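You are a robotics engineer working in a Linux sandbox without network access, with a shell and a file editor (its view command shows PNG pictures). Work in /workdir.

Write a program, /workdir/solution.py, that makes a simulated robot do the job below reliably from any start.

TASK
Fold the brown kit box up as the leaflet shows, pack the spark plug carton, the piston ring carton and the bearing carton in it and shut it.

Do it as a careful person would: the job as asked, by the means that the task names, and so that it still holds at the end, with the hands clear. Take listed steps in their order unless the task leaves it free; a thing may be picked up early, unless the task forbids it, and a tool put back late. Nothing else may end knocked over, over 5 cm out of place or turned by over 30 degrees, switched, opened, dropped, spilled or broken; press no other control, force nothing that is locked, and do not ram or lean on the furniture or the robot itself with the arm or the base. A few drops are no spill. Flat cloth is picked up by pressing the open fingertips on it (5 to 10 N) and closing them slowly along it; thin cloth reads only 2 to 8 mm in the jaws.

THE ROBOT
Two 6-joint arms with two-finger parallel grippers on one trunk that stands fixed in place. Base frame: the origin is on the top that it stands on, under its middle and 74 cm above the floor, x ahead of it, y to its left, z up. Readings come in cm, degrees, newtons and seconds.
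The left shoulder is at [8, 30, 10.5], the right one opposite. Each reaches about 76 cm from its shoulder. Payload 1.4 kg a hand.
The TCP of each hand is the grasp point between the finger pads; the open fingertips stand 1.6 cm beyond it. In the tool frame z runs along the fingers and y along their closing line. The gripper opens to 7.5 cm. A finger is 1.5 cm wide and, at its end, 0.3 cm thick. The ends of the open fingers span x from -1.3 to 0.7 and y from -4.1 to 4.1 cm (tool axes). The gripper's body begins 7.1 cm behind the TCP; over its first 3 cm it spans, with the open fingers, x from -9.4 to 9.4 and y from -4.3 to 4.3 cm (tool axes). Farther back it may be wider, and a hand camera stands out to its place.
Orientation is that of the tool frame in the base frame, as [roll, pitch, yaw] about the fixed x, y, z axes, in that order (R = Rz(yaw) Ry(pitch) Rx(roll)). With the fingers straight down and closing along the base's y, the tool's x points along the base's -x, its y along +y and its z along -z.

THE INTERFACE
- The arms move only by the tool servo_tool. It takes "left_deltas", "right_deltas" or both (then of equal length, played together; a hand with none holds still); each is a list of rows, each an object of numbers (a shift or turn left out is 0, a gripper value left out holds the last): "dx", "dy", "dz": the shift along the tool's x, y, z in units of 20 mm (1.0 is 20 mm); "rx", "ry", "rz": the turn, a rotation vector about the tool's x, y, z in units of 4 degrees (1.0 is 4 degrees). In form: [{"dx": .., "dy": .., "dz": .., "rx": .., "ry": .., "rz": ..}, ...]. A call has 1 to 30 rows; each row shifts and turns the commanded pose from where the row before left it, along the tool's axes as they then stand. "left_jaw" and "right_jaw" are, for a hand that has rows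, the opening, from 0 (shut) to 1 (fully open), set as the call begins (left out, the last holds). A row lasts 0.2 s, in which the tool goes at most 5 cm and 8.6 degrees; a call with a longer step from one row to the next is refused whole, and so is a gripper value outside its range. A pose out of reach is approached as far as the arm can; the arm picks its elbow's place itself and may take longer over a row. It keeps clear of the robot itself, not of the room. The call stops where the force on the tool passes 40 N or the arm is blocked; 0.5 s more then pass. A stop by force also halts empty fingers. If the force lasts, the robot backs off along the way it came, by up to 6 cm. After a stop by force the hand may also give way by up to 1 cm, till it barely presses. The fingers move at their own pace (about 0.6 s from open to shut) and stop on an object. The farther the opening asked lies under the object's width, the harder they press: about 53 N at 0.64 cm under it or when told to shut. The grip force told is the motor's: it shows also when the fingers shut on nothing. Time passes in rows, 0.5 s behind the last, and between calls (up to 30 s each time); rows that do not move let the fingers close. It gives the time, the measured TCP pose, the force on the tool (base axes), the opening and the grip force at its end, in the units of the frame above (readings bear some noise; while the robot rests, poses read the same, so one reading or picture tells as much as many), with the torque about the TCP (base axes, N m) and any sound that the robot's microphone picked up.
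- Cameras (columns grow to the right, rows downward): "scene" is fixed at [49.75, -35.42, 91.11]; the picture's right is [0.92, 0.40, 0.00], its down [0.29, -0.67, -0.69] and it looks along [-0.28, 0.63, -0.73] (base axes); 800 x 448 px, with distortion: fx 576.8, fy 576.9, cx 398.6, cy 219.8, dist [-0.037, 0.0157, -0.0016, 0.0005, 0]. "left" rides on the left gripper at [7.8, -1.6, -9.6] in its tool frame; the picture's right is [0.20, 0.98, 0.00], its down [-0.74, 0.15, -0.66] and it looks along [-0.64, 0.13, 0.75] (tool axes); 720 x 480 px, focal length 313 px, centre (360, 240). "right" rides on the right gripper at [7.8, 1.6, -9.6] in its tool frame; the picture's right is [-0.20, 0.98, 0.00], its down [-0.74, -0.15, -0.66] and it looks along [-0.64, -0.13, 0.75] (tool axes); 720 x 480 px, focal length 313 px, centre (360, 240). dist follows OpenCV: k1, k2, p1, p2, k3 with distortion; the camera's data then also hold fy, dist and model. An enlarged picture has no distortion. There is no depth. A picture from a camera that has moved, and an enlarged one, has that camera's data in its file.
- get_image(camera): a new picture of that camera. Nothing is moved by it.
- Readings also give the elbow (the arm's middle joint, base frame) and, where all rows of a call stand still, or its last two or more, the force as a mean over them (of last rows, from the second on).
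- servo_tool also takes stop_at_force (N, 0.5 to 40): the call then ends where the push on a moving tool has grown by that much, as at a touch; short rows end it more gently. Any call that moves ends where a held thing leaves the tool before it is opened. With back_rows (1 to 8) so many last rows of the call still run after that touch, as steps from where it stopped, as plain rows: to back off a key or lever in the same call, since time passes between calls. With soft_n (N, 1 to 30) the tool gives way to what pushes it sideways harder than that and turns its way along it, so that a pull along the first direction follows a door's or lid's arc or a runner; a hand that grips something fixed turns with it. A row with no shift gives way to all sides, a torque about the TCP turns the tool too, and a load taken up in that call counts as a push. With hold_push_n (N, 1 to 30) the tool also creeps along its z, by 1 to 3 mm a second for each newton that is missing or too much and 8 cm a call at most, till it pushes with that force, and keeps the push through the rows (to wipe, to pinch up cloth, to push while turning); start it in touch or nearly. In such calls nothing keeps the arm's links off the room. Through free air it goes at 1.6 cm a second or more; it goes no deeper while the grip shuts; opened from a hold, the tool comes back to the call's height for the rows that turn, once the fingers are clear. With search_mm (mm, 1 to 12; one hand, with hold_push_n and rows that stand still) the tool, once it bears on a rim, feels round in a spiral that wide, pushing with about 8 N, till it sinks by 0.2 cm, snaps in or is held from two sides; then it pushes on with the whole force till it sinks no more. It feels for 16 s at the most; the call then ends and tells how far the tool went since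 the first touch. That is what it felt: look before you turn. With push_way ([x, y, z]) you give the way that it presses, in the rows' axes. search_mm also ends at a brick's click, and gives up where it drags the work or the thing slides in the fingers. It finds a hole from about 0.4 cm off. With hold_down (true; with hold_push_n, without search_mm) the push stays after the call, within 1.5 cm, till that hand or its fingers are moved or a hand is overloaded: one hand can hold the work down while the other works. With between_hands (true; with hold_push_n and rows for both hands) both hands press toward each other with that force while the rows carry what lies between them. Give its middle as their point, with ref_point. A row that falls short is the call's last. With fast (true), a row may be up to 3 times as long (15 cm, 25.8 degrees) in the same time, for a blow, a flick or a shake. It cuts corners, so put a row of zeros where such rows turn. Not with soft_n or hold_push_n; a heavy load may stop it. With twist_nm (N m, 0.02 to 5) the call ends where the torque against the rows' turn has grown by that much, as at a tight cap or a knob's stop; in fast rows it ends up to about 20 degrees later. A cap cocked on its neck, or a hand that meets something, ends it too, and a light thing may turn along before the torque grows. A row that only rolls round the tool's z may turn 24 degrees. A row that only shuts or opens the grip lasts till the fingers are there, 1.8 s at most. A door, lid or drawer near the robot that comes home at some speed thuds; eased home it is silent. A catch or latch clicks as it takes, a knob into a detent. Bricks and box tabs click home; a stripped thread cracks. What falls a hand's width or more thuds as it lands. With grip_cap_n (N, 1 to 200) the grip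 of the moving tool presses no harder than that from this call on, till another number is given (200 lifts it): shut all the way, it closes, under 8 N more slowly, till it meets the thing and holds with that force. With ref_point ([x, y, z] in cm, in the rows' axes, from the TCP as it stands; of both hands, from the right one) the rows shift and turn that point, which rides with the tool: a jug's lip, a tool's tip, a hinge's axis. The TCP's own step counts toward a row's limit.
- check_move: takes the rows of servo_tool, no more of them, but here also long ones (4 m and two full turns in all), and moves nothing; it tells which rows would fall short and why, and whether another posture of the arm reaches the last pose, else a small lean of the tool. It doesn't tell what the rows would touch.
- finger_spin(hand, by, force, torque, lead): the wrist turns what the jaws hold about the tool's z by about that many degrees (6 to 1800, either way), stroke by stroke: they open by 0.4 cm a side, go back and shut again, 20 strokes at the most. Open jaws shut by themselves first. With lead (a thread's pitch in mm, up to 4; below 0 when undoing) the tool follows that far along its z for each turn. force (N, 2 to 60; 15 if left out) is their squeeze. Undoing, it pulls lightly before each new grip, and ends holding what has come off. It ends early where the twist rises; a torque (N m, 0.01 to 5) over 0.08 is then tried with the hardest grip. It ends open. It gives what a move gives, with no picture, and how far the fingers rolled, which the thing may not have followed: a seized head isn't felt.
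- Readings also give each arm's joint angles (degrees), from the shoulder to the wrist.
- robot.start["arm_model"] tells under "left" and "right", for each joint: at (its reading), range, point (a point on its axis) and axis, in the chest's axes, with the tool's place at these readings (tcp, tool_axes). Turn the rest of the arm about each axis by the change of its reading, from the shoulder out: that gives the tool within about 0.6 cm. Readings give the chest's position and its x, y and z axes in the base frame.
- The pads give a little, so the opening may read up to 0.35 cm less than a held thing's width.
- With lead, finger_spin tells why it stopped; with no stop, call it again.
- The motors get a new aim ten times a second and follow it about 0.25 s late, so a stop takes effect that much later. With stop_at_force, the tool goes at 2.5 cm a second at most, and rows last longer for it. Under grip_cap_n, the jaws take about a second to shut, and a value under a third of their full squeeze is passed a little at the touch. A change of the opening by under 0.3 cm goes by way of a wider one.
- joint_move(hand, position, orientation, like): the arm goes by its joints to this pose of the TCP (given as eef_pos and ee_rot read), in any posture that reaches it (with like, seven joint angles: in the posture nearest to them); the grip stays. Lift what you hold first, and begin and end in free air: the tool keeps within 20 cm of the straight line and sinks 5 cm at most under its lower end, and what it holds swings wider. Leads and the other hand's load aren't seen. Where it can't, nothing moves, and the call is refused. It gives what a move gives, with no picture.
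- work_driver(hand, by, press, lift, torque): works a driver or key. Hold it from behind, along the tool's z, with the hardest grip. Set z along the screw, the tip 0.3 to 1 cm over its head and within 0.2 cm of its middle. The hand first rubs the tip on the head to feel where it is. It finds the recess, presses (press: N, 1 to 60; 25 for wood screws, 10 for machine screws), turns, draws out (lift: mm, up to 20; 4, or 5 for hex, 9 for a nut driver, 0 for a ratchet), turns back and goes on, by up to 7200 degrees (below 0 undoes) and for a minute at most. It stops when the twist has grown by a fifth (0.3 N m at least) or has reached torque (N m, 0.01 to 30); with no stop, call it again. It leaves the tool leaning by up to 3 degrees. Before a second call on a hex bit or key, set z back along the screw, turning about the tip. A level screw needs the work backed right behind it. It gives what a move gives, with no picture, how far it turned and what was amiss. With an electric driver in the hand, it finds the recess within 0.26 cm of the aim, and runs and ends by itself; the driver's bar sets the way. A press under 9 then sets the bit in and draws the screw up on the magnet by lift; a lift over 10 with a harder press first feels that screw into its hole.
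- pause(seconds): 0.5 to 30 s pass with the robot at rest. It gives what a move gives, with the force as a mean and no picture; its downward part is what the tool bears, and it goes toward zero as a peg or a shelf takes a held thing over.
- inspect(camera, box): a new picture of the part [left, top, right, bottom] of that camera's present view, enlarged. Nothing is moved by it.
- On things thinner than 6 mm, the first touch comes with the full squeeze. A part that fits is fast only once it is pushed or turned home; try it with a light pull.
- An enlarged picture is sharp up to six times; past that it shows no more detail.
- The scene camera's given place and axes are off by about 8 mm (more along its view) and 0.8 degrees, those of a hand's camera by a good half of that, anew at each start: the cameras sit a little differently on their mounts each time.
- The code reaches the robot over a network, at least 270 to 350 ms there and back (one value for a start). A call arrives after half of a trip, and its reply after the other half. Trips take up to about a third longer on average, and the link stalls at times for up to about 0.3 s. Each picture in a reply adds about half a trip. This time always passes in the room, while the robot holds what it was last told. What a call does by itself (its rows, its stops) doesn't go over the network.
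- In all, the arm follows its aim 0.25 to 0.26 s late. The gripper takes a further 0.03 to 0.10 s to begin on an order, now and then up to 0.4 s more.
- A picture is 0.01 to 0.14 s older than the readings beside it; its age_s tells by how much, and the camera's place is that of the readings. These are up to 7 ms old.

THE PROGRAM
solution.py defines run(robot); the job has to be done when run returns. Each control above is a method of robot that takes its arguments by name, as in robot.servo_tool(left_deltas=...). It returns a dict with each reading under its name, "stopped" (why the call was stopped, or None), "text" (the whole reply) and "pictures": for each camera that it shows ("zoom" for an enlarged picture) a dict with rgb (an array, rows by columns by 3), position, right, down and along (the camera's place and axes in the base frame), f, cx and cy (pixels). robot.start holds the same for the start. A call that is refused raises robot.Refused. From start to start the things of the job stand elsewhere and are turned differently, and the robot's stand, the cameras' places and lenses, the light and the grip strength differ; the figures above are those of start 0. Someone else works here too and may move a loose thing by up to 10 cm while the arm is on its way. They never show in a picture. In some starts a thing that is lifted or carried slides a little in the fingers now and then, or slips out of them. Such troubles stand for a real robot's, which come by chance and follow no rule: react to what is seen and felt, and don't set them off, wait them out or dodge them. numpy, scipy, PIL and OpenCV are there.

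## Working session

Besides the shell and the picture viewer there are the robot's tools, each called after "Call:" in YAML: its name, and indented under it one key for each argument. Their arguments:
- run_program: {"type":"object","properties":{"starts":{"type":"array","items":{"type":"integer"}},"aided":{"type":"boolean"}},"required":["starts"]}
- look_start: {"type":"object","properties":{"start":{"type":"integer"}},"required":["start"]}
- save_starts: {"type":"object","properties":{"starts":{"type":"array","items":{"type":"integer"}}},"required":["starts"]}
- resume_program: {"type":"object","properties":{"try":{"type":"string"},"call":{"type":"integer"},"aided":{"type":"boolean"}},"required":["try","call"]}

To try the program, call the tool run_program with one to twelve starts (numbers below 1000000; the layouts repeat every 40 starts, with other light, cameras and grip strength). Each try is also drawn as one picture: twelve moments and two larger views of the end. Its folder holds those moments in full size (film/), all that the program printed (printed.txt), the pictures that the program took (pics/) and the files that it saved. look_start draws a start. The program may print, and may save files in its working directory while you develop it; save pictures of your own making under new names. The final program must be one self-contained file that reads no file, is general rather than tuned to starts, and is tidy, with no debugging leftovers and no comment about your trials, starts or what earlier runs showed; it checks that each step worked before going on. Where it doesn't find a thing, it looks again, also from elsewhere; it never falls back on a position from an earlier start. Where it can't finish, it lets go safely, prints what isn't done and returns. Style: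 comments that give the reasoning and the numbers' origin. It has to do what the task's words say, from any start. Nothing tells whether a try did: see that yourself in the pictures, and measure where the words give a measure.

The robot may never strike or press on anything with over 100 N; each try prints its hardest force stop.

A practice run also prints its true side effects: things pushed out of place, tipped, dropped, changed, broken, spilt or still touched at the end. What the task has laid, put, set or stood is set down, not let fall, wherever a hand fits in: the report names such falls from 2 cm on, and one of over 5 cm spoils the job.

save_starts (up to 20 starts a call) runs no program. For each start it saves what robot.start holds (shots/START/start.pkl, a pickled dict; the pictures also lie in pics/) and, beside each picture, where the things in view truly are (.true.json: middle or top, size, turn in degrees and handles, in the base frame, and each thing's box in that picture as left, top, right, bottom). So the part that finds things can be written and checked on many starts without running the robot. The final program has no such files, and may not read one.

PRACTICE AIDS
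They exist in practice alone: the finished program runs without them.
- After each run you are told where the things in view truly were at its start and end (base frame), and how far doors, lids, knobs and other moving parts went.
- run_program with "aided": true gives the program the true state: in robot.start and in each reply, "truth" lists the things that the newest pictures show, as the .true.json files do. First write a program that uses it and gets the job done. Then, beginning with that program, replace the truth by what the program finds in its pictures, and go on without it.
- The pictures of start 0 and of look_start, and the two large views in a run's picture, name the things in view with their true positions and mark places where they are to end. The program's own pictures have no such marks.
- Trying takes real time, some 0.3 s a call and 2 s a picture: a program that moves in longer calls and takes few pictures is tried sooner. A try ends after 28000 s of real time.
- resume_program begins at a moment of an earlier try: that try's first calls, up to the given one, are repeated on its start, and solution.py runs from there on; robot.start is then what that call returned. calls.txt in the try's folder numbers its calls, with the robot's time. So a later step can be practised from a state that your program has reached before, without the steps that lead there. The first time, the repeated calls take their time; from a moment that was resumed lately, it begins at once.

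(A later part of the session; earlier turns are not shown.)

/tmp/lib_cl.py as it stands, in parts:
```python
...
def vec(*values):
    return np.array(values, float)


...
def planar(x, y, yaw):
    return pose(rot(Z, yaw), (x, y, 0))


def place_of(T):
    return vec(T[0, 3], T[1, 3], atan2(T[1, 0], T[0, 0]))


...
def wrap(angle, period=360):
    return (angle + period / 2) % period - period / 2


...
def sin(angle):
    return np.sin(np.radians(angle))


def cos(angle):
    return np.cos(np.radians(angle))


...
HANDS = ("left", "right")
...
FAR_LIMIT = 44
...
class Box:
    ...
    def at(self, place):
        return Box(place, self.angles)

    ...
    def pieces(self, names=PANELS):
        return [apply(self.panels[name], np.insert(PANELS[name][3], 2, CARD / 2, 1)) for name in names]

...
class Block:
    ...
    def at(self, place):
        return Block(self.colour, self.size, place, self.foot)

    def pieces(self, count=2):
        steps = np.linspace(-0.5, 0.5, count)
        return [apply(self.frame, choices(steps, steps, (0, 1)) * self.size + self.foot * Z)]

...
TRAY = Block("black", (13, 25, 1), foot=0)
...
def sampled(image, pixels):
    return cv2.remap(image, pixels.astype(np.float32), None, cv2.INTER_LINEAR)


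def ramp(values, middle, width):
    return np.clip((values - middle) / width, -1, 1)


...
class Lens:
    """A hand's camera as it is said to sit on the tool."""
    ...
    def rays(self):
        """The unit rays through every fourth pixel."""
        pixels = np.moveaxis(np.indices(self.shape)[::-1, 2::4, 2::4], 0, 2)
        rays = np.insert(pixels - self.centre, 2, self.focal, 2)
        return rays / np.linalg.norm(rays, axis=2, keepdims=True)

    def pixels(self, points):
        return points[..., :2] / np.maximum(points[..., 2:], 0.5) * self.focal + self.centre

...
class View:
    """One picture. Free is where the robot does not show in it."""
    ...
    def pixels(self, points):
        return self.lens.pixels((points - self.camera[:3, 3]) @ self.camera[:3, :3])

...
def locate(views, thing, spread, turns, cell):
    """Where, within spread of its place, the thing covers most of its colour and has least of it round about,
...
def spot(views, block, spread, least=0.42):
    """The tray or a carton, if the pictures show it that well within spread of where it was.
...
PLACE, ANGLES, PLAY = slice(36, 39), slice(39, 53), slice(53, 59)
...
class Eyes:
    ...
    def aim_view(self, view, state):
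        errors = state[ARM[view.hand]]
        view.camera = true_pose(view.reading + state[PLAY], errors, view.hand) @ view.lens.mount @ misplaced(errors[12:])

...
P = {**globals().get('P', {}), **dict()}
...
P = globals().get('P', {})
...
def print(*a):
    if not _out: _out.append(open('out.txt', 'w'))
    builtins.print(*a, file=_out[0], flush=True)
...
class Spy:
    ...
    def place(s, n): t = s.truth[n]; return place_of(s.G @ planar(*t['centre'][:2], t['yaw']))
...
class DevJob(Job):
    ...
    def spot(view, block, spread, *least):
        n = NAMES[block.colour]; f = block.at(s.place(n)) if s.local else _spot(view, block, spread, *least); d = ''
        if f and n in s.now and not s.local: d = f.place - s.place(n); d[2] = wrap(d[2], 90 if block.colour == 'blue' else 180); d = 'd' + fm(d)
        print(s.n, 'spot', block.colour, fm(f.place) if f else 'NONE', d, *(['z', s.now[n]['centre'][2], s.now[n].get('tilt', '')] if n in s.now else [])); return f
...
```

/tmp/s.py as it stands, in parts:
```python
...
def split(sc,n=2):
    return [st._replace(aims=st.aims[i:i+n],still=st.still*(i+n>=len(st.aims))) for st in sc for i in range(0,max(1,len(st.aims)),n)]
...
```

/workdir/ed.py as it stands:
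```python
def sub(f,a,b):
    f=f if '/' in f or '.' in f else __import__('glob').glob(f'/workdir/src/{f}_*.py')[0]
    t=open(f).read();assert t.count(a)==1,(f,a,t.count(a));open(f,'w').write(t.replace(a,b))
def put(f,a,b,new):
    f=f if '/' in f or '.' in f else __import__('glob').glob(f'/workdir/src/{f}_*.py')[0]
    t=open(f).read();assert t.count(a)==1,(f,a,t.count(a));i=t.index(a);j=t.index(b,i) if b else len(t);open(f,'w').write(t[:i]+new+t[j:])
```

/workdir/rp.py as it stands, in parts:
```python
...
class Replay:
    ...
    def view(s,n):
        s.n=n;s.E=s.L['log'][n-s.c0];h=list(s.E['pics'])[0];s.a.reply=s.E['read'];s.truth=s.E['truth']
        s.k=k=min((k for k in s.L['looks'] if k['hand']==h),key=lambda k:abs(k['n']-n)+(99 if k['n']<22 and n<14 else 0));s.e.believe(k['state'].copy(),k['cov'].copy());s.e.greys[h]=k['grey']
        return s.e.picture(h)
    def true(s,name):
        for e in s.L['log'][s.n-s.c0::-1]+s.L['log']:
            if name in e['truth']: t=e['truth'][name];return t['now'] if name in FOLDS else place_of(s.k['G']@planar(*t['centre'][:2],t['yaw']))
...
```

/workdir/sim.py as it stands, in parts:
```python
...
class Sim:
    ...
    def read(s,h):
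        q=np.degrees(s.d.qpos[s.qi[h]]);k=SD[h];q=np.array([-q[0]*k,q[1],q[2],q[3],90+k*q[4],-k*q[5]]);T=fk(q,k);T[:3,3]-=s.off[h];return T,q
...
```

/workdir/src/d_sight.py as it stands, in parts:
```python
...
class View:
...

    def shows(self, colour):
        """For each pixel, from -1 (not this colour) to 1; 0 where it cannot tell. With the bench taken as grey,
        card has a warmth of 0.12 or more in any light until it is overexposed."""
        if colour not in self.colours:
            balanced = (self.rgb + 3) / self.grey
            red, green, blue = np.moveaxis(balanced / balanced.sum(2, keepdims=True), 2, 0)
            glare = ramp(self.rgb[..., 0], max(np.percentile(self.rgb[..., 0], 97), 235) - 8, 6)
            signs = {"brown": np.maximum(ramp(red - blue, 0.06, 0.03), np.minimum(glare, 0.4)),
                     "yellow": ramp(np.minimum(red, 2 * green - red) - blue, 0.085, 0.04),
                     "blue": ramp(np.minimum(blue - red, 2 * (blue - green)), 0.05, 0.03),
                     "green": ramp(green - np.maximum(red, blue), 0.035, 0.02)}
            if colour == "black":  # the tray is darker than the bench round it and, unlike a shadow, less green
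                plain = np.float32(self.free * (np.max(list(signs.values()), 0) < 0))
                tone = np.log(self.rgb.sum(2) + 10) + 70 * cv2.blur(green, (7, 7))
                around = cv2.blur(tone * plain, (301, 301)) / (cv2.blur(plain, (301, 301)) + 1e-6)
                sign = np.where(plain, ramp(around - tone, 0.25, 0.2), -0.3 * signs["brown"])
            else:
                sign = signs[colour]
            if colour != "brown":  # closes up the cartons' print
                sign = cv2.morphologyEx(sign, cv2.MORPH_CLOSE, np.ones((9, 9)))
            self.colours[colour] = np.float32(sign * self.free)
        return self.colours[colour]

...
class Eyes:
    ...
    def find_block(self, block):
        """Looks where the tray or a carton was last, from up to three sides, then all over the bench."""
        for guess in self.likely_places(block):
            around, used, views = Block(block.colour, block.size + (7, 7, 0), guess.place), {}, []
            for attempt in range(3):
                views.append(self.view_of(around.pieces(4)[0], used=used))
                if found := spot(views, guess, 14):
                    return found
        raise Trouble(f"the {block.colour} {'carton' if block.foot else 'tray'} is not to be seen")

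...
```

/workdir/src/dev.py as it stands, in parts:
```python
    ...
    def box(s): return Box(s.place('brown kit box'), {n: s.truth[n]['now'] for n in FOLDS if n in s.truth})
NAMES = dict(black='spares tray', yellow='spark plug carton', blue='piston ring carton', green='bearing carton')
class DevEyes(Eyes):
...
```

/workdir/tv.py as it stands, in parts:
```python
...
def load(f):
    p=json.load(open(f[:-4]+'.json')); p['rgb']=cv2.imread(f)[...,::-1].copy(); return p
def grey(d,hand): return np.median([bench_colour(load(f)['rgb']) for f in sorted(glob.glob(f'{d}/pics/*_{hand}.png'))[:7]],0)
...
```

```bash
cd /workdir; cat rp.py; grep -h "spot black" runs/060_start6[2356]/out.txt runs/058_start41/out.txt; ls x | tr '\n' ' '
```

```text
from cl import *
globals().update({k:v for k,v in lib().items() if not k.startswith('__') and k!='print'})
class Replay:
    def __init__(s,r,st):
        s.d,L=load(r,st);s.L=L;s.c0=L['call'];fs=sorted(f for f in glob.glob(s.d+'/pics/*.png') if 'scene' not in f and '/000_' not in f)
        fs.sort(key=lambda f:int(f.split('/')[-1].split('_')[0]))
        s.ns=[n+s.c0 for n,e in enumerate(L['log']) if n and e['pics'] and 'scene' not in e['pics']];s.file=dict(zip(s.ns,fs[-len(s.ns):]))
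        s.start=dict(L['log'][0]['read'],pictures={h:dict(rgb=np.zeros((480,720,3)),f=313,cx=360,cy=240,position=(0,0,0),right=X,down=Y,along=Z) for h in HANDS})
        s.a=Arms(s);s.e=Eyes(s.a);s.e.first_pictures={h:[0]*7 for h in HANDS}
        for h in HANDS: vars(s.e.lenses[h]).update(L['lenses'][h])
    def get_image(s,camera): return dict(pictures={camera:dict(s.E['pics'][camera],rgb=cv2.imread(s.file[s.n])[...,::-1])})
    def view(s,n):
        s.n=n;s.E=s.L['log'][n-s.c0];h=list(s.E['pics'])[0];s.a.reply=s.E['read'];s.truth=s.E['truth']
        s.k=k=min((k for k in s.L['looks'] if k['hand']==h),key=lambda k:abs(k['n']-n)+(99 if k['n']<22 and n<14 else 0));s.e.believe(k['state'].copy(),k['cov'].copy());s.e.greys[h]=k['grey']
        return s.e.picture(h)
    def true(s,name):
        for e in s.L['log'][s.n-s.c0::-1]+s.L['log']:
            if name in e['truth']: t=e['truth'][name];return t['now'] if name in FOLDS else place_of(s.k['G']@planar(*t['centre'][:2],t['yaw']))
    def box(s): return Box(s.true('brown kit box'),{n:s.true(n) for n in FOLDS})
def draw(v,b,tag=''):
    im=np.ascontiguousarray(v.rgb[...,::-1].astype('u1'))
    if b:
        *_,px,n=v.edges_of(b)
        if len(px):
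            off,c=v.nearest_edges(px,n,3)
            for p,k in zip(px,c*(abs(off)<2.1)): cv2.circle(im,p.round().astype(int).tolist(),2,(0,200,0) if k>.5 else (0,0,255),-1)
    cv2.putText(im,tag,(5,470),0,1,(0,255,255),2);return im
def show(ims,cols=3,sc=.6):
    ims=ims+[ims[0]*0]*(-len(ims)%cols);cv2.imwrite('/workdir/v/a.png',cv2.resize(np.vstack([np.hstack(ims[i:i+cols]) for i in range(0,len(ims),cols)]),None,fx=sc,fy=sc,interpolation=cv2.INTER_AREA))
if __name__=='__main__':
    ims=[]
    for a in sys.argv[1:]:
        r,st,*ns=a.split(':');R=Replay(r,st)
        for n in ns: n=min(m for m in R.ns if m>=int(n));ims.append(draw(R.view(n),None,f'{st}:{n}'))
    show(ims,min(3,len(ims)))
31 spot black [25.3,-32.6,-191.5] d[0,-0,0.5] z 0.5 0
48 spot black [28.7,-30.6,-266] d[0.3,-0.2,-1] z 0.5 0
783 spot black [28.6,-30.6,-266] d[0.3,-0.1,-0.6] z 0.5 0
799 spot black [24.9,-32.6,-193] d[0.2,0,0.4] z 0.5 0
32 spot black [20.6,12.2,-263] d[0.2,-0.3,1] z 0.5 0
49 spot black [29.1,30,-270] d[0.2,-0.1,1] z 0.5 0
715 spot black [29,29.4,-271.5] 
731 spot black [20.4,11.9,-263] d[0.1,0.4,0.2] z 0.5 0
32 spot black [14,14.2,-277] d[-0.7,-0.1,-2] z 0.5 0
50 spot black [28,30,-271.5] d[-0.5,-0.4,-2.5] z 0.5 0
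817 spot black [28.3,30,-271.5] d[0.1,0.2,-0.9] z 0.5 0
833 spot black [14.2,14.3,-277] d[0,0.1,-0.4] z 0.5 0
33 spot black [22.8,23.6,-360] d[-1.1,0.6,0] z 0.5 0
49 spot black NONE  z 0.5 0
51 spot black [28.2,31.7,-447] d[-1,0.4,0] z 0.5 0
791 spot black [28.2,31.4,-447] d[0.1,-0.1,-0.5] z 0.5 0
806 spot black [22,23.4,-361.5] d[-0,-0.3,0] z 0.5 0
33 spot black NONE  z 0.5 0
35 spot black [24.1,30.6,-153] d[0.3,0.6,-2] z 0.5 0
44 spot black NONE  z 0.5 0
47 spot black [29.4,30.5,-94.5] d[0.2,0,-0.5] z 0.5 0
723 spot black [29.2,30.5,-93] d[0.4,-0.1,1] z 0.5 0
755 spot black NONE  z 0.5 0
757 spot black [23.5,29.9,-151.5] d[0.3,-0.2,-0.5] z 0.5 0
ear.py jaw.py late.py lib.py lid.py lid2.py lid3.py lid4.py lid5.py m1.py probe.py r1.py r10.py r11.py r12.py r13.py r14.py r2.py r3.py r35.py r4.py r5.py r6.py r7.py r8.py r9.py roll.py roll2.py roll3.py scoop.py shut.py shut2.py side.py sv.py t.py tip.py trace.py 
```

```bash
cd /workdir; cat > tset.py <<'E'
from rp import *
import re,pickle,multiprocessing as mp
def one(d):
    r,st=re.findall(r'\d+',d);R=Replay(str(int(r)),st);o=[]
    spots={int(l.split()[0]) for l in open(d+'/out.txt') if 'spot black' in l}
    ns=[n for n in R.ns if 'spares tray' in R.L['log'][n]['truth']]
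    for n in ns:
        if n not in spots and not (n<32 or n>ns[-1]-130): continue
        v=R.view(n); t=TRAY.at(R.true('spares tray'))
        if n<40: t=TRAY.at(place_of(R.L['looks'][-1]['G']@planar(*R.truth['spares tray']['centre'][:2],R.truth['spares tray']['yaw']))); k=[k for k in R.L['looks'] if k['n']>60][0]; s=k['state'].copy(); s[PLAY]=0; R.e.aim_view(v,s)
        vis=sampled(v.free,v.pixels(t.pieces(9)[0])[None])[0].mean()
        if vis>.75: o.append(dict(tag=f'{st}:{n}',file=R.file[n],free=np.packbits(v.free),grey=v.grey,camera=v.camera,lens=vars(v.lens),true=t.place,vis=vis,spot=n in spots))
    return o
with mp.Pool(2) as p: S=sum(p.map(one,sorted(glob.glob('runs/058*')+glob.glob('runs/060*'))[:]  ,1),[]) if 0 else None
S=[]
for d in sorted(glob.glob('runs/058*')+glob.glob('runs/060*')):
    try: S+=one(d)
    except Exception as e: print(d,repr(e))
pickle.dump(S,open('x/tset.pkl','wb')); print(len(S),sum(s['spot'] for s in S))
E
sed -i '/^with mp.Pool/d' tset.py; time python3 tset.py
```

```text
runs/058_start56 IndexError('list index out of range')
205 45
real	0m34.559s
user	0m33.294s
sys	0m1.375s
```

```bash
cd /workdir; sed -i 's/if vis>.75:/if vis>.75 or n in spots:/' tset.py; python3 tset.py; cat > tt.py <<'E'
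import pickle,sys,multiprocessing as mp
from tv import *
cv2.setNumThreads(1)
S=pickle.load(open('x/tset.pkl','rb'))
def mk(s):
    if 'camera' not in s: return view(s['file'],grey('runs/061_start129',s['file'][:-4].split('_')[-1]))
    v=View.__new__(View); v.lens=Lens.__new__(Lens); vars(v.lens).update(s['lens']); v.camera=s['camera']; v.grey=s['grey']; v.colours={}
    v.free=np.unpackbits(s['free']).reshape(480,720); v.rgb=cv2.GaussianBlur(cv2.imread(s['file'])[...,::-1].astype('f4'),(0,0),.8); return v
S+=[dict(tag='129:'+n,file=glob.glob(f'runs/061_start129/pics/{n}_*.png')[0],true=vec(26.4,19,93),spot=2) for n in '831 834 836 855 857'.split()]
def parts(v):
    b=(v.rgb+3)/v.grey; red,green,blue=np.moveaxis(b/b.sum(2,keepdims=True),2,0)
    glare = ramp(v.rgb[..., 0], max(np.percentile(v.rgb[..., 0], 97), 235) - 8, 6)
    signs = [np.maximum(ramp(red - blue, 0.06, 0.03), np.minimum(glare, 0.4)),ramp(np.minimum(red, 2 * green - red) - blue, 0.085, 0.04),ramp(np.minimum(blue - red, 2 * (blue - green)), 0.05, 0.03),ramp(green - np.maximum(red, blue), 0.035, 0.02)]
    return np.float32(v.free*(np.max(signs,0)<0)),np.log(v.rgb.sum(2)+10),cv2.blur(green,(7,7)),signs[0]
def black(v,P,g=70,mid=.25,wid=.2,it=0,win=301,l=1):
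    plain,lum,green,brown=P; tone=l*lum+g*green; w=plain
    for k in range(it+1):
        around=cv2.blur(tone*w,(win,win))/(cv2.blur(w,(win,win))+1e-6); w=plain*np.float32(tone>around-.1)
    sign=np.where(plain,ramp(around-tone,mid,wid),-.3*brown)
    return np.float32(cv2.morphologyEx(sign,cv2.MORPH_CLOSE,np.ones((9,9)))*v.free)
V=[eval('dict(%s)'%a) for a in sys.argv[1:]]
def one(s):
    v=mk(s);P=parts(v);o=[]
    for k in V:
        v.colours['black']=black(v,P,**k)
        f,_=next(locate([v],TRAY.at(s['true']+(2,-2,4)),14,np.arange(-90,91,10),.4)); f,sc=next(locate([v],f,1.5,np.arange(-12,13,1.5),.15)); d=f.place-s['true']
        # false alarm: the best score well away from the tray
        fa=max([0]+[b for a,b in itertools.islice(locate([v],TRAY.at(s['true']),19,np.arange(-90,90,15),.6),12) if np.hypot(*(a.place-s['true'])[:2])>14])
        o.append((sc,np.hypot(*d[:2]),abs(wrap(d[2],180)),fa))
    return o
if __name__=='__main__':
    with mp.Pool(2) as p: R=np.array(p.map(one,S))
    sp=np.array([s['spot'] for s in S])
    for k,r in zip(V,R.transpose(1,0,2)):
        ok=r[:,0]>.42; bad=(r[:,1]>2)|(r[:,2]>6); m=sp<2
        print(k,'score pct',np.percentile(r[m,0],(2,10,25,50)).round(2),'accepted %d/%d spot %d/%d'%(ok[m].sum(),m.sum(),ok[sp==1].sum(),(sp==1).sum()),'bad',bad[m].sum(),'acc.bad',[(S[i]['tag'],*r[i,:3].round(2).tolist()) for i in np.flatnonzero(ok&bad&m)],'err',np.percentile(r[ok&m,1],(50,90)).round(2),np.percentile(r[ok&m,2],(50,90)).round(1),'false',np.sort(r[:,3])[-3:].round(2),'129',r[sp==2,0].round(2))
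E
time python3 tt.py '' 'it=2,mid=.3' 'it=2,g=100,mid=.45,wid=.25' 'it=2,g=100,mid=.35,wid=.2,l=.5' 'win=601,g=100,mid=.25,l=.5'
```

```text
runs/058_start56 IndexError('list index out of range')
254 94
{} score pct [0.23 0.36 0.46 0.53] accepted 214/254 spot 84/94 bad 8 acc.bad [('41:646', 0.66, 6.29, 1.0), ('41:671', 0.71, 5.52, 1.0), ('41:693', 0.59, 5.07, 1.0), ('53:707', 0.52, 3.48, 1.5), ('76:693', 0.5, 2.15, 1.5)] err [0.4  1.03] [0.5 1.5] false [0.28 0.32 0.32] 129 [0.07 0.39 0.39 0.4  0.53]
{'it': 2, 'mid': 0.3} score pct [0.38 0.47 0.53 0.61] accepted 242/254 spot 86/94 bad 32 acc.bad [('41:47', 0.53, 3.35, 3.0), ('41:644', 0.76, 5.3, 4.0), ('41:646', 0.82, 17.5, 10.0), ('41:671', 0.87, 7.52, 4.0), ('41:715', 0.81, 3.98, 4.0), ('53:30', 0.54, 1.53, 9.5), ('53:624', 0.73, 17.07, 2.5), ('53:647', 0.73, 17.22, 2.5), ('53:672', 0.81, 3.2, 1.0), ('58:26', 0.62, 2.89, 27.0), ('58:765', 0.46, 8.17, 44.5), ('61:829', 0.82, 6.0, 3.0), ('63:49', 0.62, 2.81, 0.0), ('63:612', 0.64, 17.38, 7.0), ('63:615', 0.64, 17.38, 7.0), ('63:665', 0.87, 6.8, 1.0), ('63:710', 0.82, 3.57, 1.0), ('70:607', 0.63, 16.76, 4.0), ('70:611', 0.63, 16.76, 5.5), ('70:635', 0.77, 12.74, 10.0), ('70:661', 0.87, 6.65, 1.0), ('74:8', 0.52, 5.05, 0.5), ('74:620', 0.58, 10.85, 1.0), ('74:624', 0.58, 11.0, 1.0), ('74:650', 0.74, 9.7, 1.0), ('74:674', 0.87, 7.45, 1.0), ('76:52', 0.53, 17.52, 14.5), ('79:2', 0.62, 24.33, 54.0), ('79:689', 0.86, 6.59, 4.0), ('79:734', 0.47, 4.16, 2.5)] err [0.39 3.55] [1.  2.5] false [0.62 0.64 0.65] 129 [0.87 0.83 0.66 0.76 0.9 ]
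{'it': 2, 'g': 100, 'mid': 0.45, 'wid': 0.25} score pct [0.38 0.47 0.53 0.61] accepted 242/254 spot 86/94 bad 22 acc.bad [('41:47', 0.53, 3.2, 1.5), ('41:646', 0.82, 17.51, 11.5), ('41:671', 0.87, 7.52, 4.0), ('41:715', 0.82, 3.81, 1.0), ('53:624', 0.73, 17.21, 2.5), ('58:765', 0.48, 8.17, 43.0), ('61:829', 0.81, 6.0, 3.0), ('63:49', 0.62, 2.56, 0.0), ('63:612', 0.63, 17.38, 7.0), ('63:615', 0.63, 17.54, 8.5), ('63:665', 0.87, 6.8, 1.0), ('63:710', 0.82, 3.72, 1.0), ('70:607', 0.62, 16.76, 4.0), ('70:611', 0.62, 16.76, 4.0), ('70:635', 0.77, 12.75, 8.5), ('70:661', 0.87, 6.75, 1.0), ('74:8', 0.51, 5.05, 0.5), ('74:620', 0.57, 10.7, 1.0), ('74:624', 0.57, 10.85, 1.0), ('74:650', 0.74, 9.7, 2.5), ('74:674', 0.86, 7.45, 1.0), ('79:734', 0.45, 4.12, 4.0)] err [0.35 1.23] [1.  1.5] false [0.6  0.62 0.64] 129 [0.86 0.83 0.65 0.77 0.91]
{'it': 2, 'g': 100, 'mid': 0.35, 'wid': 0.2, 'l': 0.5} score pct [0.38 0.47 0.53 0.62] accepted 241/254 spot 85/94 bad 22 acc.bad [('41:47', 0.54, 3.66, 1.5), ('41:646', 0.82, 17.51, 10.0), ('41:671', 0.87, 7.52, 4.0), ('41:715', 0.82, 3.77, 0.5), ('53:624', 0.73, 17.06, 2.5), ('58:765', 0.58, 18.57, 35.0), ('61:829', 0.81, 6.15, 4.5), ('63:49', 0.62, 2.81, 0.0), ('63:612', 0.63, 17.38, 7.0), ('63:615', 0.63, 17.38, 7.0), ('63:665', 0.87, 6.95, 1.0), ('63:710', 0.82, 3.66, 1.0), ('70:607', 0.62, 16.76, 4.0), ('70:611', 0.62, 16.91, 5.5), ('70:635', 0.77, 12.75, 8.5), ('70:661', 0.87, 6.75, 1.0), ('74:8', 0.51, 5.0, 1.5), ('74:620', 0.57, 10.55, 0.5), ('74:624', 0.57, 11.0, 1.0), ('74:650', 0.76, 7.45, 1.0), ('74:674', 0.87, 7.45, 1.0), ('76:52', 0.52, 17.52, 11.5)] err [0.3  1.23] [1.  1.5] false [0.6  0.61 0.64] 129 [0.86 0.83 0.65 0.78 0.91]
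{'win': 601, 'g': 100, 'mid': 0.25, 'l': 0.5} score pct [0.33 0.44 0.5  0.58] accepted 235/254 spot 84/94 bad 9 acc.bad [('41:47', 0.51, 2.6, 0.0), ('41:646', 0.68, 7.27, 1.0), ('41:671', 0.78, 7.41, 2.5), ('41:715', 0.74, 2.53, 0.5), ('50:733', 0.43, 0.29, 7.5), ('63:710', 0.72, 2.11, 1.0), ('74:8', 0.48, 5.05, 1.5)] err [0.35 1.  ] [1.  1.5] false [0.41 0.44 0.44] 129 [0.36 0.49 0.56 0.63 0.9 ]
real	1m18.858s
user	2m33.391s
sys	0m1.459s
```

```bash
cd /workdir; cat > tt2.py <<'E'
import sys
tags=sys.argv[1].split(); sys.argv[1:]=sys.argv[2:]
from tt import *
rows=[]
for t in tags:
    s=[s for s in S if s['tag']==t][0]; v=mk(s); P=parts(v); im=np.ascontiguousarray(v.rgb[...,::-1])
    cv2.polylines(im,[cv2.convexHull(v.pixels(TRAY.at(s['true']).pieces()[0]).astype('i4'))],True,(0,255,255),1); cv2.putText(im,t,(5,470),0,1.5,(0,255,255),3)
    rows.append(np.hstack([im]+[np.dstack([127+127*np.clip(m,-1,1)]*3) for m in [(P[2]-1/3)*40]+[black(v,P,**k) for k in V]]))
cv2.imwrite('/workdir/v/a.png',cv2.resize(np.vstack(rows),None,fx=.38,fy=.38,interpolation=cv2.INTER_AREA).astype('u1'))
E
python3 tt2.py "41:47 41:715 63:710 58:765 61:829 76:52" '' 'it=2,g=100,mid=.35,wid=.2,l=.5'
```

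```text
(no output)
```

View /workdir/v/a.png

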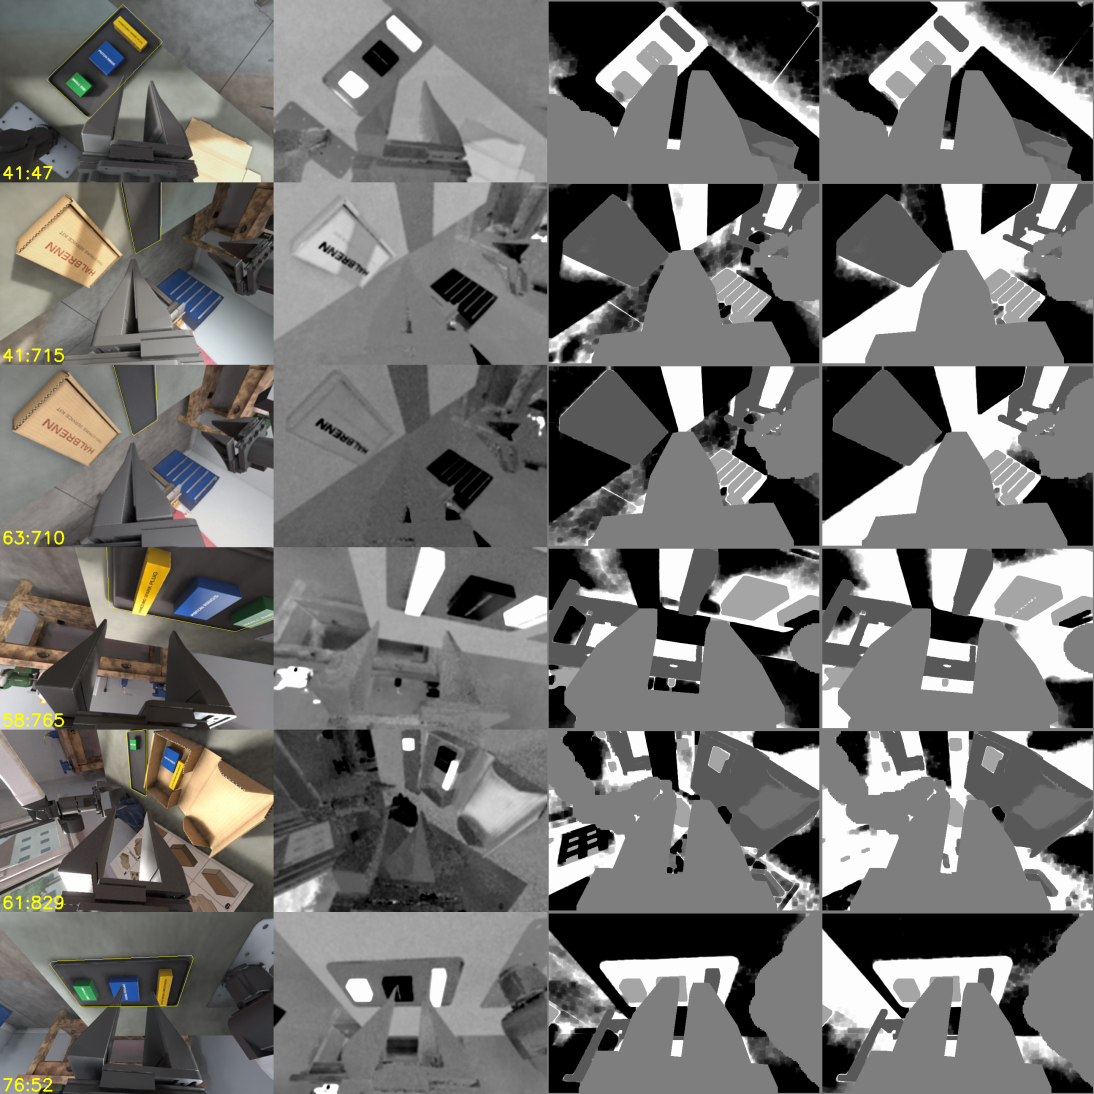

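```bash
cd /workdir; python3 - <<'E'
s=open('tt.py').read()
s=s.replace("l=1):\n    plain,lum,green,brown=P;","l=1,lim=999,out=0):\n    plain,lum,green,brown=P; near=cv2.resize(np.uint8(v.lens.rays()@v.camera[:3,:3].T@(v.camera[2,3],0,lim-v.camera[0,3])<0),(720,480)) if lim<999 else 1; plain=plain*near; brown=np.where(near,brown,out);")
s=s.replace("m=sp<2","m=(sp==1)|np.array([s.get('vis',0)>.9 for s in S])")
open('tt.py','w').write(s)
E
python3 tt.py '' 'lim=45' 'lim=45,out=1' 'lim=45,out=1,it=1,mid=.3' 'lim=45,out=1,it=1,g=100,mid=.35,l=.5' 'lim=45,out=1,win=601,g=100,mid=.25,l=.5' 'lim=45,out=1,win=601,g=100,mid=.2,l=.5' 'lim=45,out=1,win=601,it=1,g=100,mid=.35,l=.5' 'lim=45,out=0,it=1,g=100,mid=.35,l=.5'
```

```text
{} score pct [0.36 0.44 0.5  0.59] accepted 155/165 spot 84/94 bad 4 acc.bad [('41:646', 0.66, 6.29, 1.0), ('41:671', 0.71, 5.52, 1.0), ('41:693', 0.59, 5.07, 1.0), ('76:693', 0.5, 2.15, 1.5)] err [0.41 1.06] [1.  1.5] false [0.28 0.32 0.32] 129 [0.07 0.39 0.39 0.4  0.53]
{'lim': 45} score pct [0.36 0.44 0.5  0.6 ] accepted 154/165 spot 83/94 bad 3 acc.bad [('41:646', 0.65, 2.85, 1.0), ('41:671', 0.73, 3.03, 1.0), ('41:693', 0.6, 3.53, 1.0)] err [0.4  1.02] [1.  1.4] false [0.2  0.21 0.24] 129 [0.07 0.39 0.41 0.48 0.64]
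{'lim': 45, 'out': 1} score pct [0.36 0.44 0.5  0.6 ] accepted 154/165 spot 83/94 bad 3 acc.bad [('41:646', 0.65, 2.85, 1.0), ('41:671', 0.73, 3.03, 1.0), ('41:693', 0.6, 2.67, 1.0)] err [0.4  1.05] [1. 1.] false [0.18 0.24 0.24] 129 [0.07 0.39 0.41 0.48 0.64]
{'lim': 45, 'out': 1, 'it': 1, 'mid': 0.3} score pct [0.38 0.46 0.53 0.65] accepted 157/165 spot 86/94 bad 11 acc.bad [('41:47', 0.52, 2.6, 1.5), ('41:644', 0.77, 2.95, 1.0), ('41:646', 0.72, 2.84, 0.5), ('41:671', 0.82, 2.85, 0.5), ('41:693', 0.88, 2.43, 0.5), ('61:829', 0.78, 3.2, 3.0), ('63:49', 0.65, 3.22, 0.0), ('63:612', 0.56, 2.55, 1.0), ('63:615', 0.56, 2.7, 1.0), ('63:688', 0.89, 2.26, 0.5), ('79:734', 0.46, 4.12, 4.0)] err [0.4  1.09] [1.  1.5] false [0.23 0.26 0.28] 129 [0.33 0.83 0.66 0.77 0.91]
{'lim': 45, 'out': 1, 'it': 1, 'g': 100, 'mid': 0.35, 'l': 0.5} score pct [0.38 0.46 0.54 0.65] accepted 156/165 spot 85/94 bad 12 acc.bad [('41:47', 0.54, 2.9, 1.5), ('41:644', 0.78, 3.11, 0.5), ('41:646', 0.71, 2.84, 0.5), ('41:671', 0.81, 3.0, 0.5), ('41:693', 0.88, 2.39, 0.5), ('61:829', 0.77, 3.05, 3.0), ('63:49', 0.65, 3.21, 0.0), ('63:612', 0.55, 2.55, 1.0), ('63:615', 0.55, 2.7, 1.0), ('63:640', 0.79, 2.84, 1.0), ('63:665', 0.82, 2.55, 1.0), ('63:688', 0.89, 2.4, 1.0)] err [0.29 1.09] [0.8 1.5] false [0.24 0.25 0.26] 129 [0.31 0.83 0.65 0.78 0.91]
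{'lim': 45, 'out': 1, 'win': 601, 'g': 100, 'mid': 0.25, 'l': 0.5} score pct [0.37 0.45 0.52 0.62] accepted 156/165 spot 85/94 bad 4 acc.bad [('41:47', 0.53, 2.65, 1.5), ('41:646', 0.65, 2.89, 0.5), ('41:671', 0.76, 3.06, 0.5), ('41:693', 0.84, 2.39, 0.5)] err [0.4 1. ] [1.  1.5] false [0.19 0.19 0.23] 129 [0.31 0.68 0.62 0.77 0.92]
{'lim': 45, 'out': 1, 'win': 601, 'g': 100, 'mid': 0.2, 'l': 0.5} score pct [0.37 0.45 0.53 0.63] accepted 156/165 spot 85/94 bad 9 acc.bad [('41:47', 0.54, 2.75, 1.5), ('41:646', 0.66, 3.03, 0.5), ('41:671', 0.76, 3.06, 0.5), ('41:693', 0.84, 2.39, 0.5), ('63:49', 0.63, 3.2, 0.5), ('63:612', 0.49, 2.55, 1.0), ('63:615', 0.49, 2.55, 2.5), ('63:665', 0.77, 2.57, 1.0), ('63:688', 0.84, 2.25, 1.0)] err [0.4  1.11] [1.  1.5] false [0.2  0.23 0.23] 129 [0.35 0.75 0.63 0.78 0.91]
{'lim': 45, 'out': 1, 'win': 601, 'it': 1, 'g': 100, 'mid': 0.35, 'l': 0.5} score pct [0.38 0.46 0.54 0.65] accepted 156/165 spot 85/94 bad 12 acc.bad [('41:47', 0.53, 2.85, 1.5), ('41:644', 0.78, 2.96, 0.5), ('41:646', 0.71, 2.84, 0.5), ('41:671', 0.81, 3.0, 0.5), ('41:693', 0.88, 2.41, 0.5), ('61:829', 0.76, 3.05, 3.0), ('63:49', 0.65, 3.21, 0.0), ('63:612', 0.55, 2.55, 1.0), ('63:615', 0.55, 2.7, 1.0), ('63:640', 0.8, 2.84, 1.0), ('63:665', 0.82, 2.55, 1.0), ('63:688', 0.89, 2.4, 1.0)] err [0.3  1.09] [1.  1.5] false [0.24 0.25 0.25] 129 [0.7  0.83 0.65 0.78 0.91]
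{'lim': 45, 'out': 0, 'it': 1, 'g': 100, 'mid': 0.35, 'l': 0.5} score pct [0.38 0.46 0.54 0.65] accepted 156/165 spot 85/94 bad 11 acc.bad [('41:47', 0.54, 2.9, 1.5), ('41:644', 0.78, 3.06, 0.5), ('41:646', 0.71, 2.93, 0.5), ('41:671', 0.81, 2.95, 0.5), ('41:693', 0.88, 2.39, 0.5), ('61:829', 0.77, 3.2, 3.0), ('63:49', 0.65, 3.16, 0.0), ('63:612', 0.55, 2.7, 1.0), ('63:615', 0.55, 2.7, 1.0), ('63:640', 0.79, 2.84, 1.0), ('63:688', 0.89, 2.4, 1.0)] err [0.29 1.03] [1.  1.5] false [0.24 0.25 0.26] 129 [0.31 0.83 0.65 0.78 0.91]
```

```bash
cd /workdir; python3 tt.py 'lim=44,out=1,win=601,g=100,mid=.25,l=.5' 'lim=44,out=0,win=601,g=100,mid=.25,l=.5' 'lim=44,out=1,win=1501,g=100,mid=.25,l=.5' 'lim=44,out=1,win=1501,g=100,mid=.25,l=.3' 'lim=44,out=0,win=1501,g=100,mid=.25,l=.3' 'lim=44,out=1,win=601,g=100,mid=.22,l=.3' 'lim=44,out=1,win=1501,g=100,mid=.2,l=0'
```

```text
{'lim': 44, 'out': 1, 'win': 601, 'g': 100, 'mid': 0.25, 'l': 0.5} score pct [0.37 0.45 0.52 0.62] accepted 156/165 spot 85/94 bad 0 acc.bad [] err [0.4  1.06] [1.  1.5] false [0.18 0.18 0.19] 129 [0.3  0.73 0.63 0.78 0.92]
{'lim': 44, 'out': 0, 'win': 601, 'g': 100, 'mid': 0.25, 'l': 0.5} score pct [0.37 0.45 0.52 0.62] accepted 156/165 spot 85/94 bad 1 acc.bad [('41:47', 0.52, 2.05, 0.5)] err [0.39 1.01] [1.  1.5] false [0.18 0.19 0.19] 129 [0.3  0.73 0.63 0.78 0.92]
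{'lim': 44, 'out': 1, 'win': 1501, 'g': 100, 'mid': 0.25, 'l': 0.5} score pct [0.37 0.45 0.52 0.63] accepted 156/165 spot 85/94 bad 0 acc.bad [] err [0.35 0.97] [1. 1.] false [0.18 0.19 0.2 ] 129 [0.4  0.54 0.61 0.78 0.9 ]
{'lim': 44, 'out': 1, 'win': 1501, 'g': 100, 'mid': 0.25, 'l': 0.3} score pct [0.37 0.45 0.52 0.62] accepted 156/165 spot 85/94 bad 2 acc.bad [('41:47', 0.52, 2.05, 0.5), ('63:49', 0.61, 2.25, 0.5)] err [0.34 1.06] [1. 1.] false [0.18 0.19 0.2 ] 129 [0.45 0.58 0.62 0.78 0.91]
{'lim': 44, 'out': 0, 'win': 1501, 'g': 100, 'mid': 0.25, 'l': 0.3} score pct [0.37 0.45 0.52 0.62] accepted 156/165 spot 85/94 bad 1 acc.bad [('41:47', 0.52, 2.05, 0.5)] err [0.34 1.  ] [1.  1.5] false [0.19 0.19 0.2 ] 129 [0.45 0.58 0.62 0.78 0.91]
{'lim': 44, 'out': 1, 'win': 601, 'g': 100, 'mid': 0.22, 'l': 0.3} score pct [0.37 0.45 0.52 0.62] accepted 156/165 spot 85/94 bad 2 acc.bad [('41:47', 0.52, 2.05, 0.5), ('63:49', 0.61, 2.25, 0.5)] err [0.4  1.11] [1.  1.5] false [0.18 0.19 0.19] 129 [0.34 0.78 0.63 0.78 0.92]
{'lim': 44, 'out': 1, 'win': 1501, 'g': 100, 'mid': 0.2, 'l': 0} score pct [0.36 0.44 0.52 0.62] accepted 155/165 spot 84/94 bad 2 acc.bad [('41:47', 0.52, 2.05, 0.5), ('63:49', 0.61, 2.25, 0.5)] err [0.35 1.1 ] [1.  1.5] false [0.16 0.17 0.18] 129 [0.74 0.74 0.61 0.78 0.91]
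```

```bash
cd /workdir; python3 - <<'E'
from ed import *
sub('d','''            if colour == "black":  # the tray is darker than the bench round it and, unlike a shadow, less green
                plain = np.float32(self.free * (np.max(list(signs.values()), 0) < 0))
                tone = np.log(self.rgb.sum(2) + 10) + 70 * cv2.blur(green, (7, 7))
                around = cv2.blur(tone * plain, (301, 301)) / (cv2.blur(plain, (301, 301)) + 1e-6)
                sign = np.where(plain, ramp(around - tone, 0.25, 0.2), -0.3 * signs["brown"])
''','''            if colour == "black":
                # The tray is darker than the bench and, unlike a shadow, less green; but so is the floor beyond the bench.
                near = self.within_limit()
                plain = self.free * near * (np.max(list(signs.values()), 0) < 0)
                tone = 0.5 * np.log(self.rgb.sum(2) + 10) + 100 * cv2.blur(green, (7, 7))
                sign = np.where(plain, ramp(cv2.mean(tone, plain)[0] - tone, 0.25, 0.2), -0.3 * np.where(near, signs["brown"], 1))
''')
sub('d','''    def shows(self, colour):''','''    def within_limit(self):
        """The part of the picture that looks at this side of the far limit."""
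        x, _, z = self.camera[:3, 3]
        outward = vec(z, 0, FAR_LIMIT - x) @ self.camera[:3, :3]
        return cv2.resize(np.uint8(self.lens.rays() @ outward < 0), self.lens.shape[::-1])

    def shows(self, colour):''')
sub('d','''        """Looks where the tray or a carton was last, from up to three sides, then all over the bench."""''','''        """Looks where the tray or a carton was last, from up to three sides, then all over the bench.
        Turned half round it would look the same, so the heading nearest to the last one is taken."""''')
sub('d','''                if found := spot(views, guess, 14):
                    return found
''','''                if found := spot(views, guess, 14):
                    return found.at((*found.place[:2], block.place[2] + wrap(found.place[2] - block.place[2], 180)))
''')
E
python3 tv.py runs/061_start129 831 834 836 855 877 2>/dev/null
python3 - <<'E'
import json,glob,numpy as np
m=[]
for f in glob.glob('/workdir/shots/*/pics/*.true.json')+glob.glob('/workdir/shots/*/*.true.json'):
    J=json.load(open(f)); J=J if isinstance(J,list) else J.get('things',J.get('truth'))
    for t in J:
        if t['name']=='spares tray':
            a=np.radians(t['yaw']); m.append(round(t['centre'][0]+6.5*abs(np.cos(a))+12.5*abs(np.sin(a)),1))
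print(sorted(set(m))[-6:])
E
cat > pk.py <<'E'
# pk.py RUN: montage of the last picture of each start that shows all three cartons
from tv import *
ims=[]
for d in sorted(glob.glob('runs/%03d_*'%int(sys.argv[1]))):
    g={h:grey(d,h) for h in HANDS}
    for f in sorted(glob.glob(d+'/pics/*t.png'),key=lambda f:-int(f.split('/')[-1].split('_')[0]))[:60]:
        v=view(f,g[f[:-4].split('_')[-1]]); near=v.within_limit()
        if min(((v.shows(c)>.9)*near).sum() for c in ('blue','green'))>700: break
    im=cv2.imread(f); cv2.putText(im,d[-3:]+' '+f.split('/')[-1][:-4],(5,470),0,1.3,(0,255,255),3); ims.append(im)
ims+=[ims[0]*0]*(-len(ims)%4)
cv2.imwrite('v/a.png',cv2.resize(np.vstack([np.hstack(ims[i:i+4]) for i in range(0,len(ims),4)]),None,fx=.45,fy=.45,interpolation=cv2.INTER_AREA))
E
python3 pk.py 61
```

```text
831 [1.03301887 1.00961538 0.95684803] [20.85 24.6   3.  ] 0.36500064
834 [1.03301887 1.00961538 0.95684803] [26.35 19.3  94.5 ] 0.559233
836 [1.03301887 1.00961538 0.95684803] [26.2 19.  94.5] 0.60674095
855 [1.03162055 1.01030928 0.96      ] [26.05 21.   93.  ] 0.77666306
877 [1.03301887 1.00961538 0.95684803] [20.3 24.1  4.5] 0.40556604
[np.float64(41.3), np.float64(41.7), np.float64(41.8), np.float64(42.0), np.float64(42.6), np.float64(42.7)]
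```

View /workdir/v/a.png

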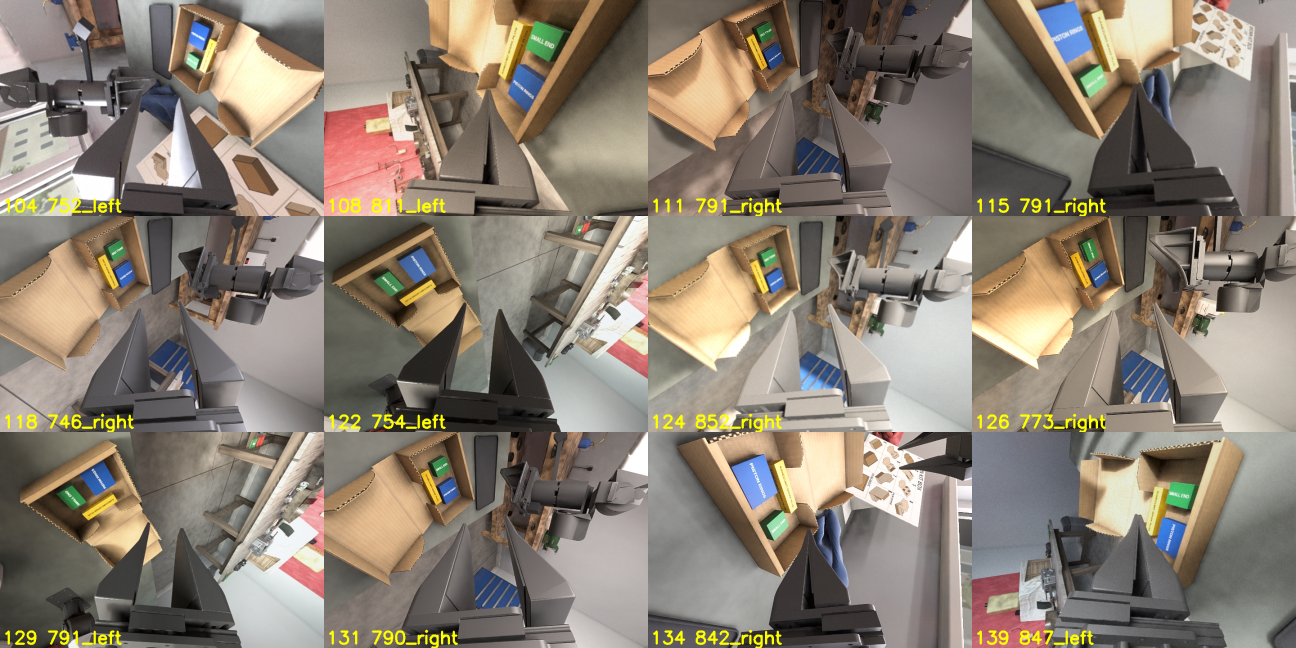

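```bash
cd /workdir; python3 - <<'E'
s=open('tt.py').read()
s=s.replace("out=0):","out=0,cap=0):").replace(" tone=l*lum+g*green;"," lum=np.minimum(lum,lum[plain>0].mean()) if cap else lum; tone=l*lum+g*green;")
open('tt.py','w').write(s)
E
python3 tt.py 'lim=44,out=1,win=1501,g=100,mid=.25,l=.5,cap=1' 'lim=44,out=1,win=1501,g=100,mid=.22,l=.2' 'lim=44,out=1,win=1501,g=100,mid=.25,l=.2' 'lim=44,out=1,win=1501,g=100,mid=.25,l=.3,cap=1' 'lim=44,out=1,win=1501,g=100,mid=.25,l=0' 'lim=44,out=1,win=1501,g=100,mid=.45,l=.3,it=1' 'lim=44,out=1,win=1501,g=100,mid=.5,l=.3,it=2'  'lim=44,out=1,win=1501,g=100,mid=.6,l=.3,it=2,wid=.3'
```

```text
{'lim': 44, 'out': 1, 'win': 1501, 'g': 100, 'mid': 0.25, 'l': 0.5, 'cap': 1} score pct [0.37 0.45 0.52 0.62] accepted 156/165 spot 85/94 bad 0 acc.bad [] err [0.35 0.99] [1. 1.] false [0.18 0.18 0.19] 129 [0.47 0.46 0.6  0.78 0.91]
{'lim': 44, 'out': 1, 'win': 1501, 'g': 100, 'mid': 0.22, 'l': 0.2} score pct [0.37 0.45 0.52 0.62] accepted 156/165 spot 85/94 bad 2 acc.bad [('41:47', 0.52, 2.05, 0.5), ('63:49', 0.61, 2.25, 0.5)] err [0.34 1.11] [1.  1.5] false [0.17 0.19 0.19] 129 [0.58 0.66 0.62 0.78 0.91]
{'lim': 44, 'out': 1, 'win': 1501, 'g': 100, 'mid': 0.25, 'l': 0.2} score pct [0.36 0.45 0.52 0.62] accepted 155/165 spot 84/94 bad 2 acc.bad [('41:47', 0.52, 2.05, 0.5), ('63:49', 0.61, 2.25, 0.5)] err [0.35 1.09] [1.  1.5] false [0.18 0.18 0.19] 129 [0.51 0.59 0.62 0.78 0.91]
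{'lim': 44, 'out': 1, 'win': 1501, 'g': 100, 'mid': 0.25, 'l': 0.3, 'cap': 1} score pct [0.36 0.45 0.52 0.62] accepted 155/165 spot 84/94 bad 1 acc.bad [('63:49', 0.6, 2.25, 0.5)] err [0.35 1.06] [1.  1.5] false [0.18 0.18 0.19] 129 [0.53 0.53 0.61 0.78 0.91]
{'lim': 44, 'out': 1, 'win': 1501, 'g': 100, 'mid': 0.25, 'l': 0} score pct [0.36 0.43 0.51 0.6 ] accepted 153/165 spot 84/94 bad 4 acc.bad [('41:47', 0.51, 2.05, 0.5), ('41:646', 0.56, 2.06, 1.0), ('41:671', 0.66, 2.26, 1.0), ('63:49', 0.6, 2.25, 0.5)] err [0.39 1.11] [1.  1.5] false [0.17 0.17 0.18] 129 [0.62 0.62 0.61 0.78 0.91]
{'lim': 44, 'out': 1, 'win': 1501, 'g': 100, 'mid': 0.45, 'l': 0.3, 'it': 1} score pct [0.37 0.45 0.52 0.64] accepted 156/165 spot 85/94 bad 2 acc.bad [('41:47', 0.52, 2.05, 0.5), ('63:49', 0.63, 2.25, 1.0)] err [0.34 0.89] [0.5 1. ] false [0.2  0.21 0.21] 129 [0.85 0.83 0.64 0.78 0.91]
{'lim': 44, 'out': 1, 'win': 1501, 'g': 100, 'mid': 0.5, 'l': 0.3, 'it': 2} score pct [0.37 0.45 0.52 0.64] accepted 156/165 spot 85/94 bad 2 acc.bad [('41:47', 0.52, 2.05, 0.5), ('63:49', 0.62, 2.25, 1.0)] err [0.35 0.99] [0.5 1. ] false [0.2  0.21 0.21] 129 [0.86 0.83 0.65 0.77 0.91]
{'lim': 44, 'out': 1, 'win': 1501, 'g': 100, 'mid': 0.6, 'l': 0.3, 'it': 2, 'wid': 0.3} score pct [0.36 0.44 0.51 0.62] accepted 156/165 spot 85/94 bad 2 acc.bad [('41:47', 0.52, 2.05, 0.5), ('63:49', 0.61, 2.25, 0.5)] err [0.4  1.06] [1.  1.2] false [0.19 0.2  0.21] 129 [0.84 0.82 0.64 0.77 0.91]
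```

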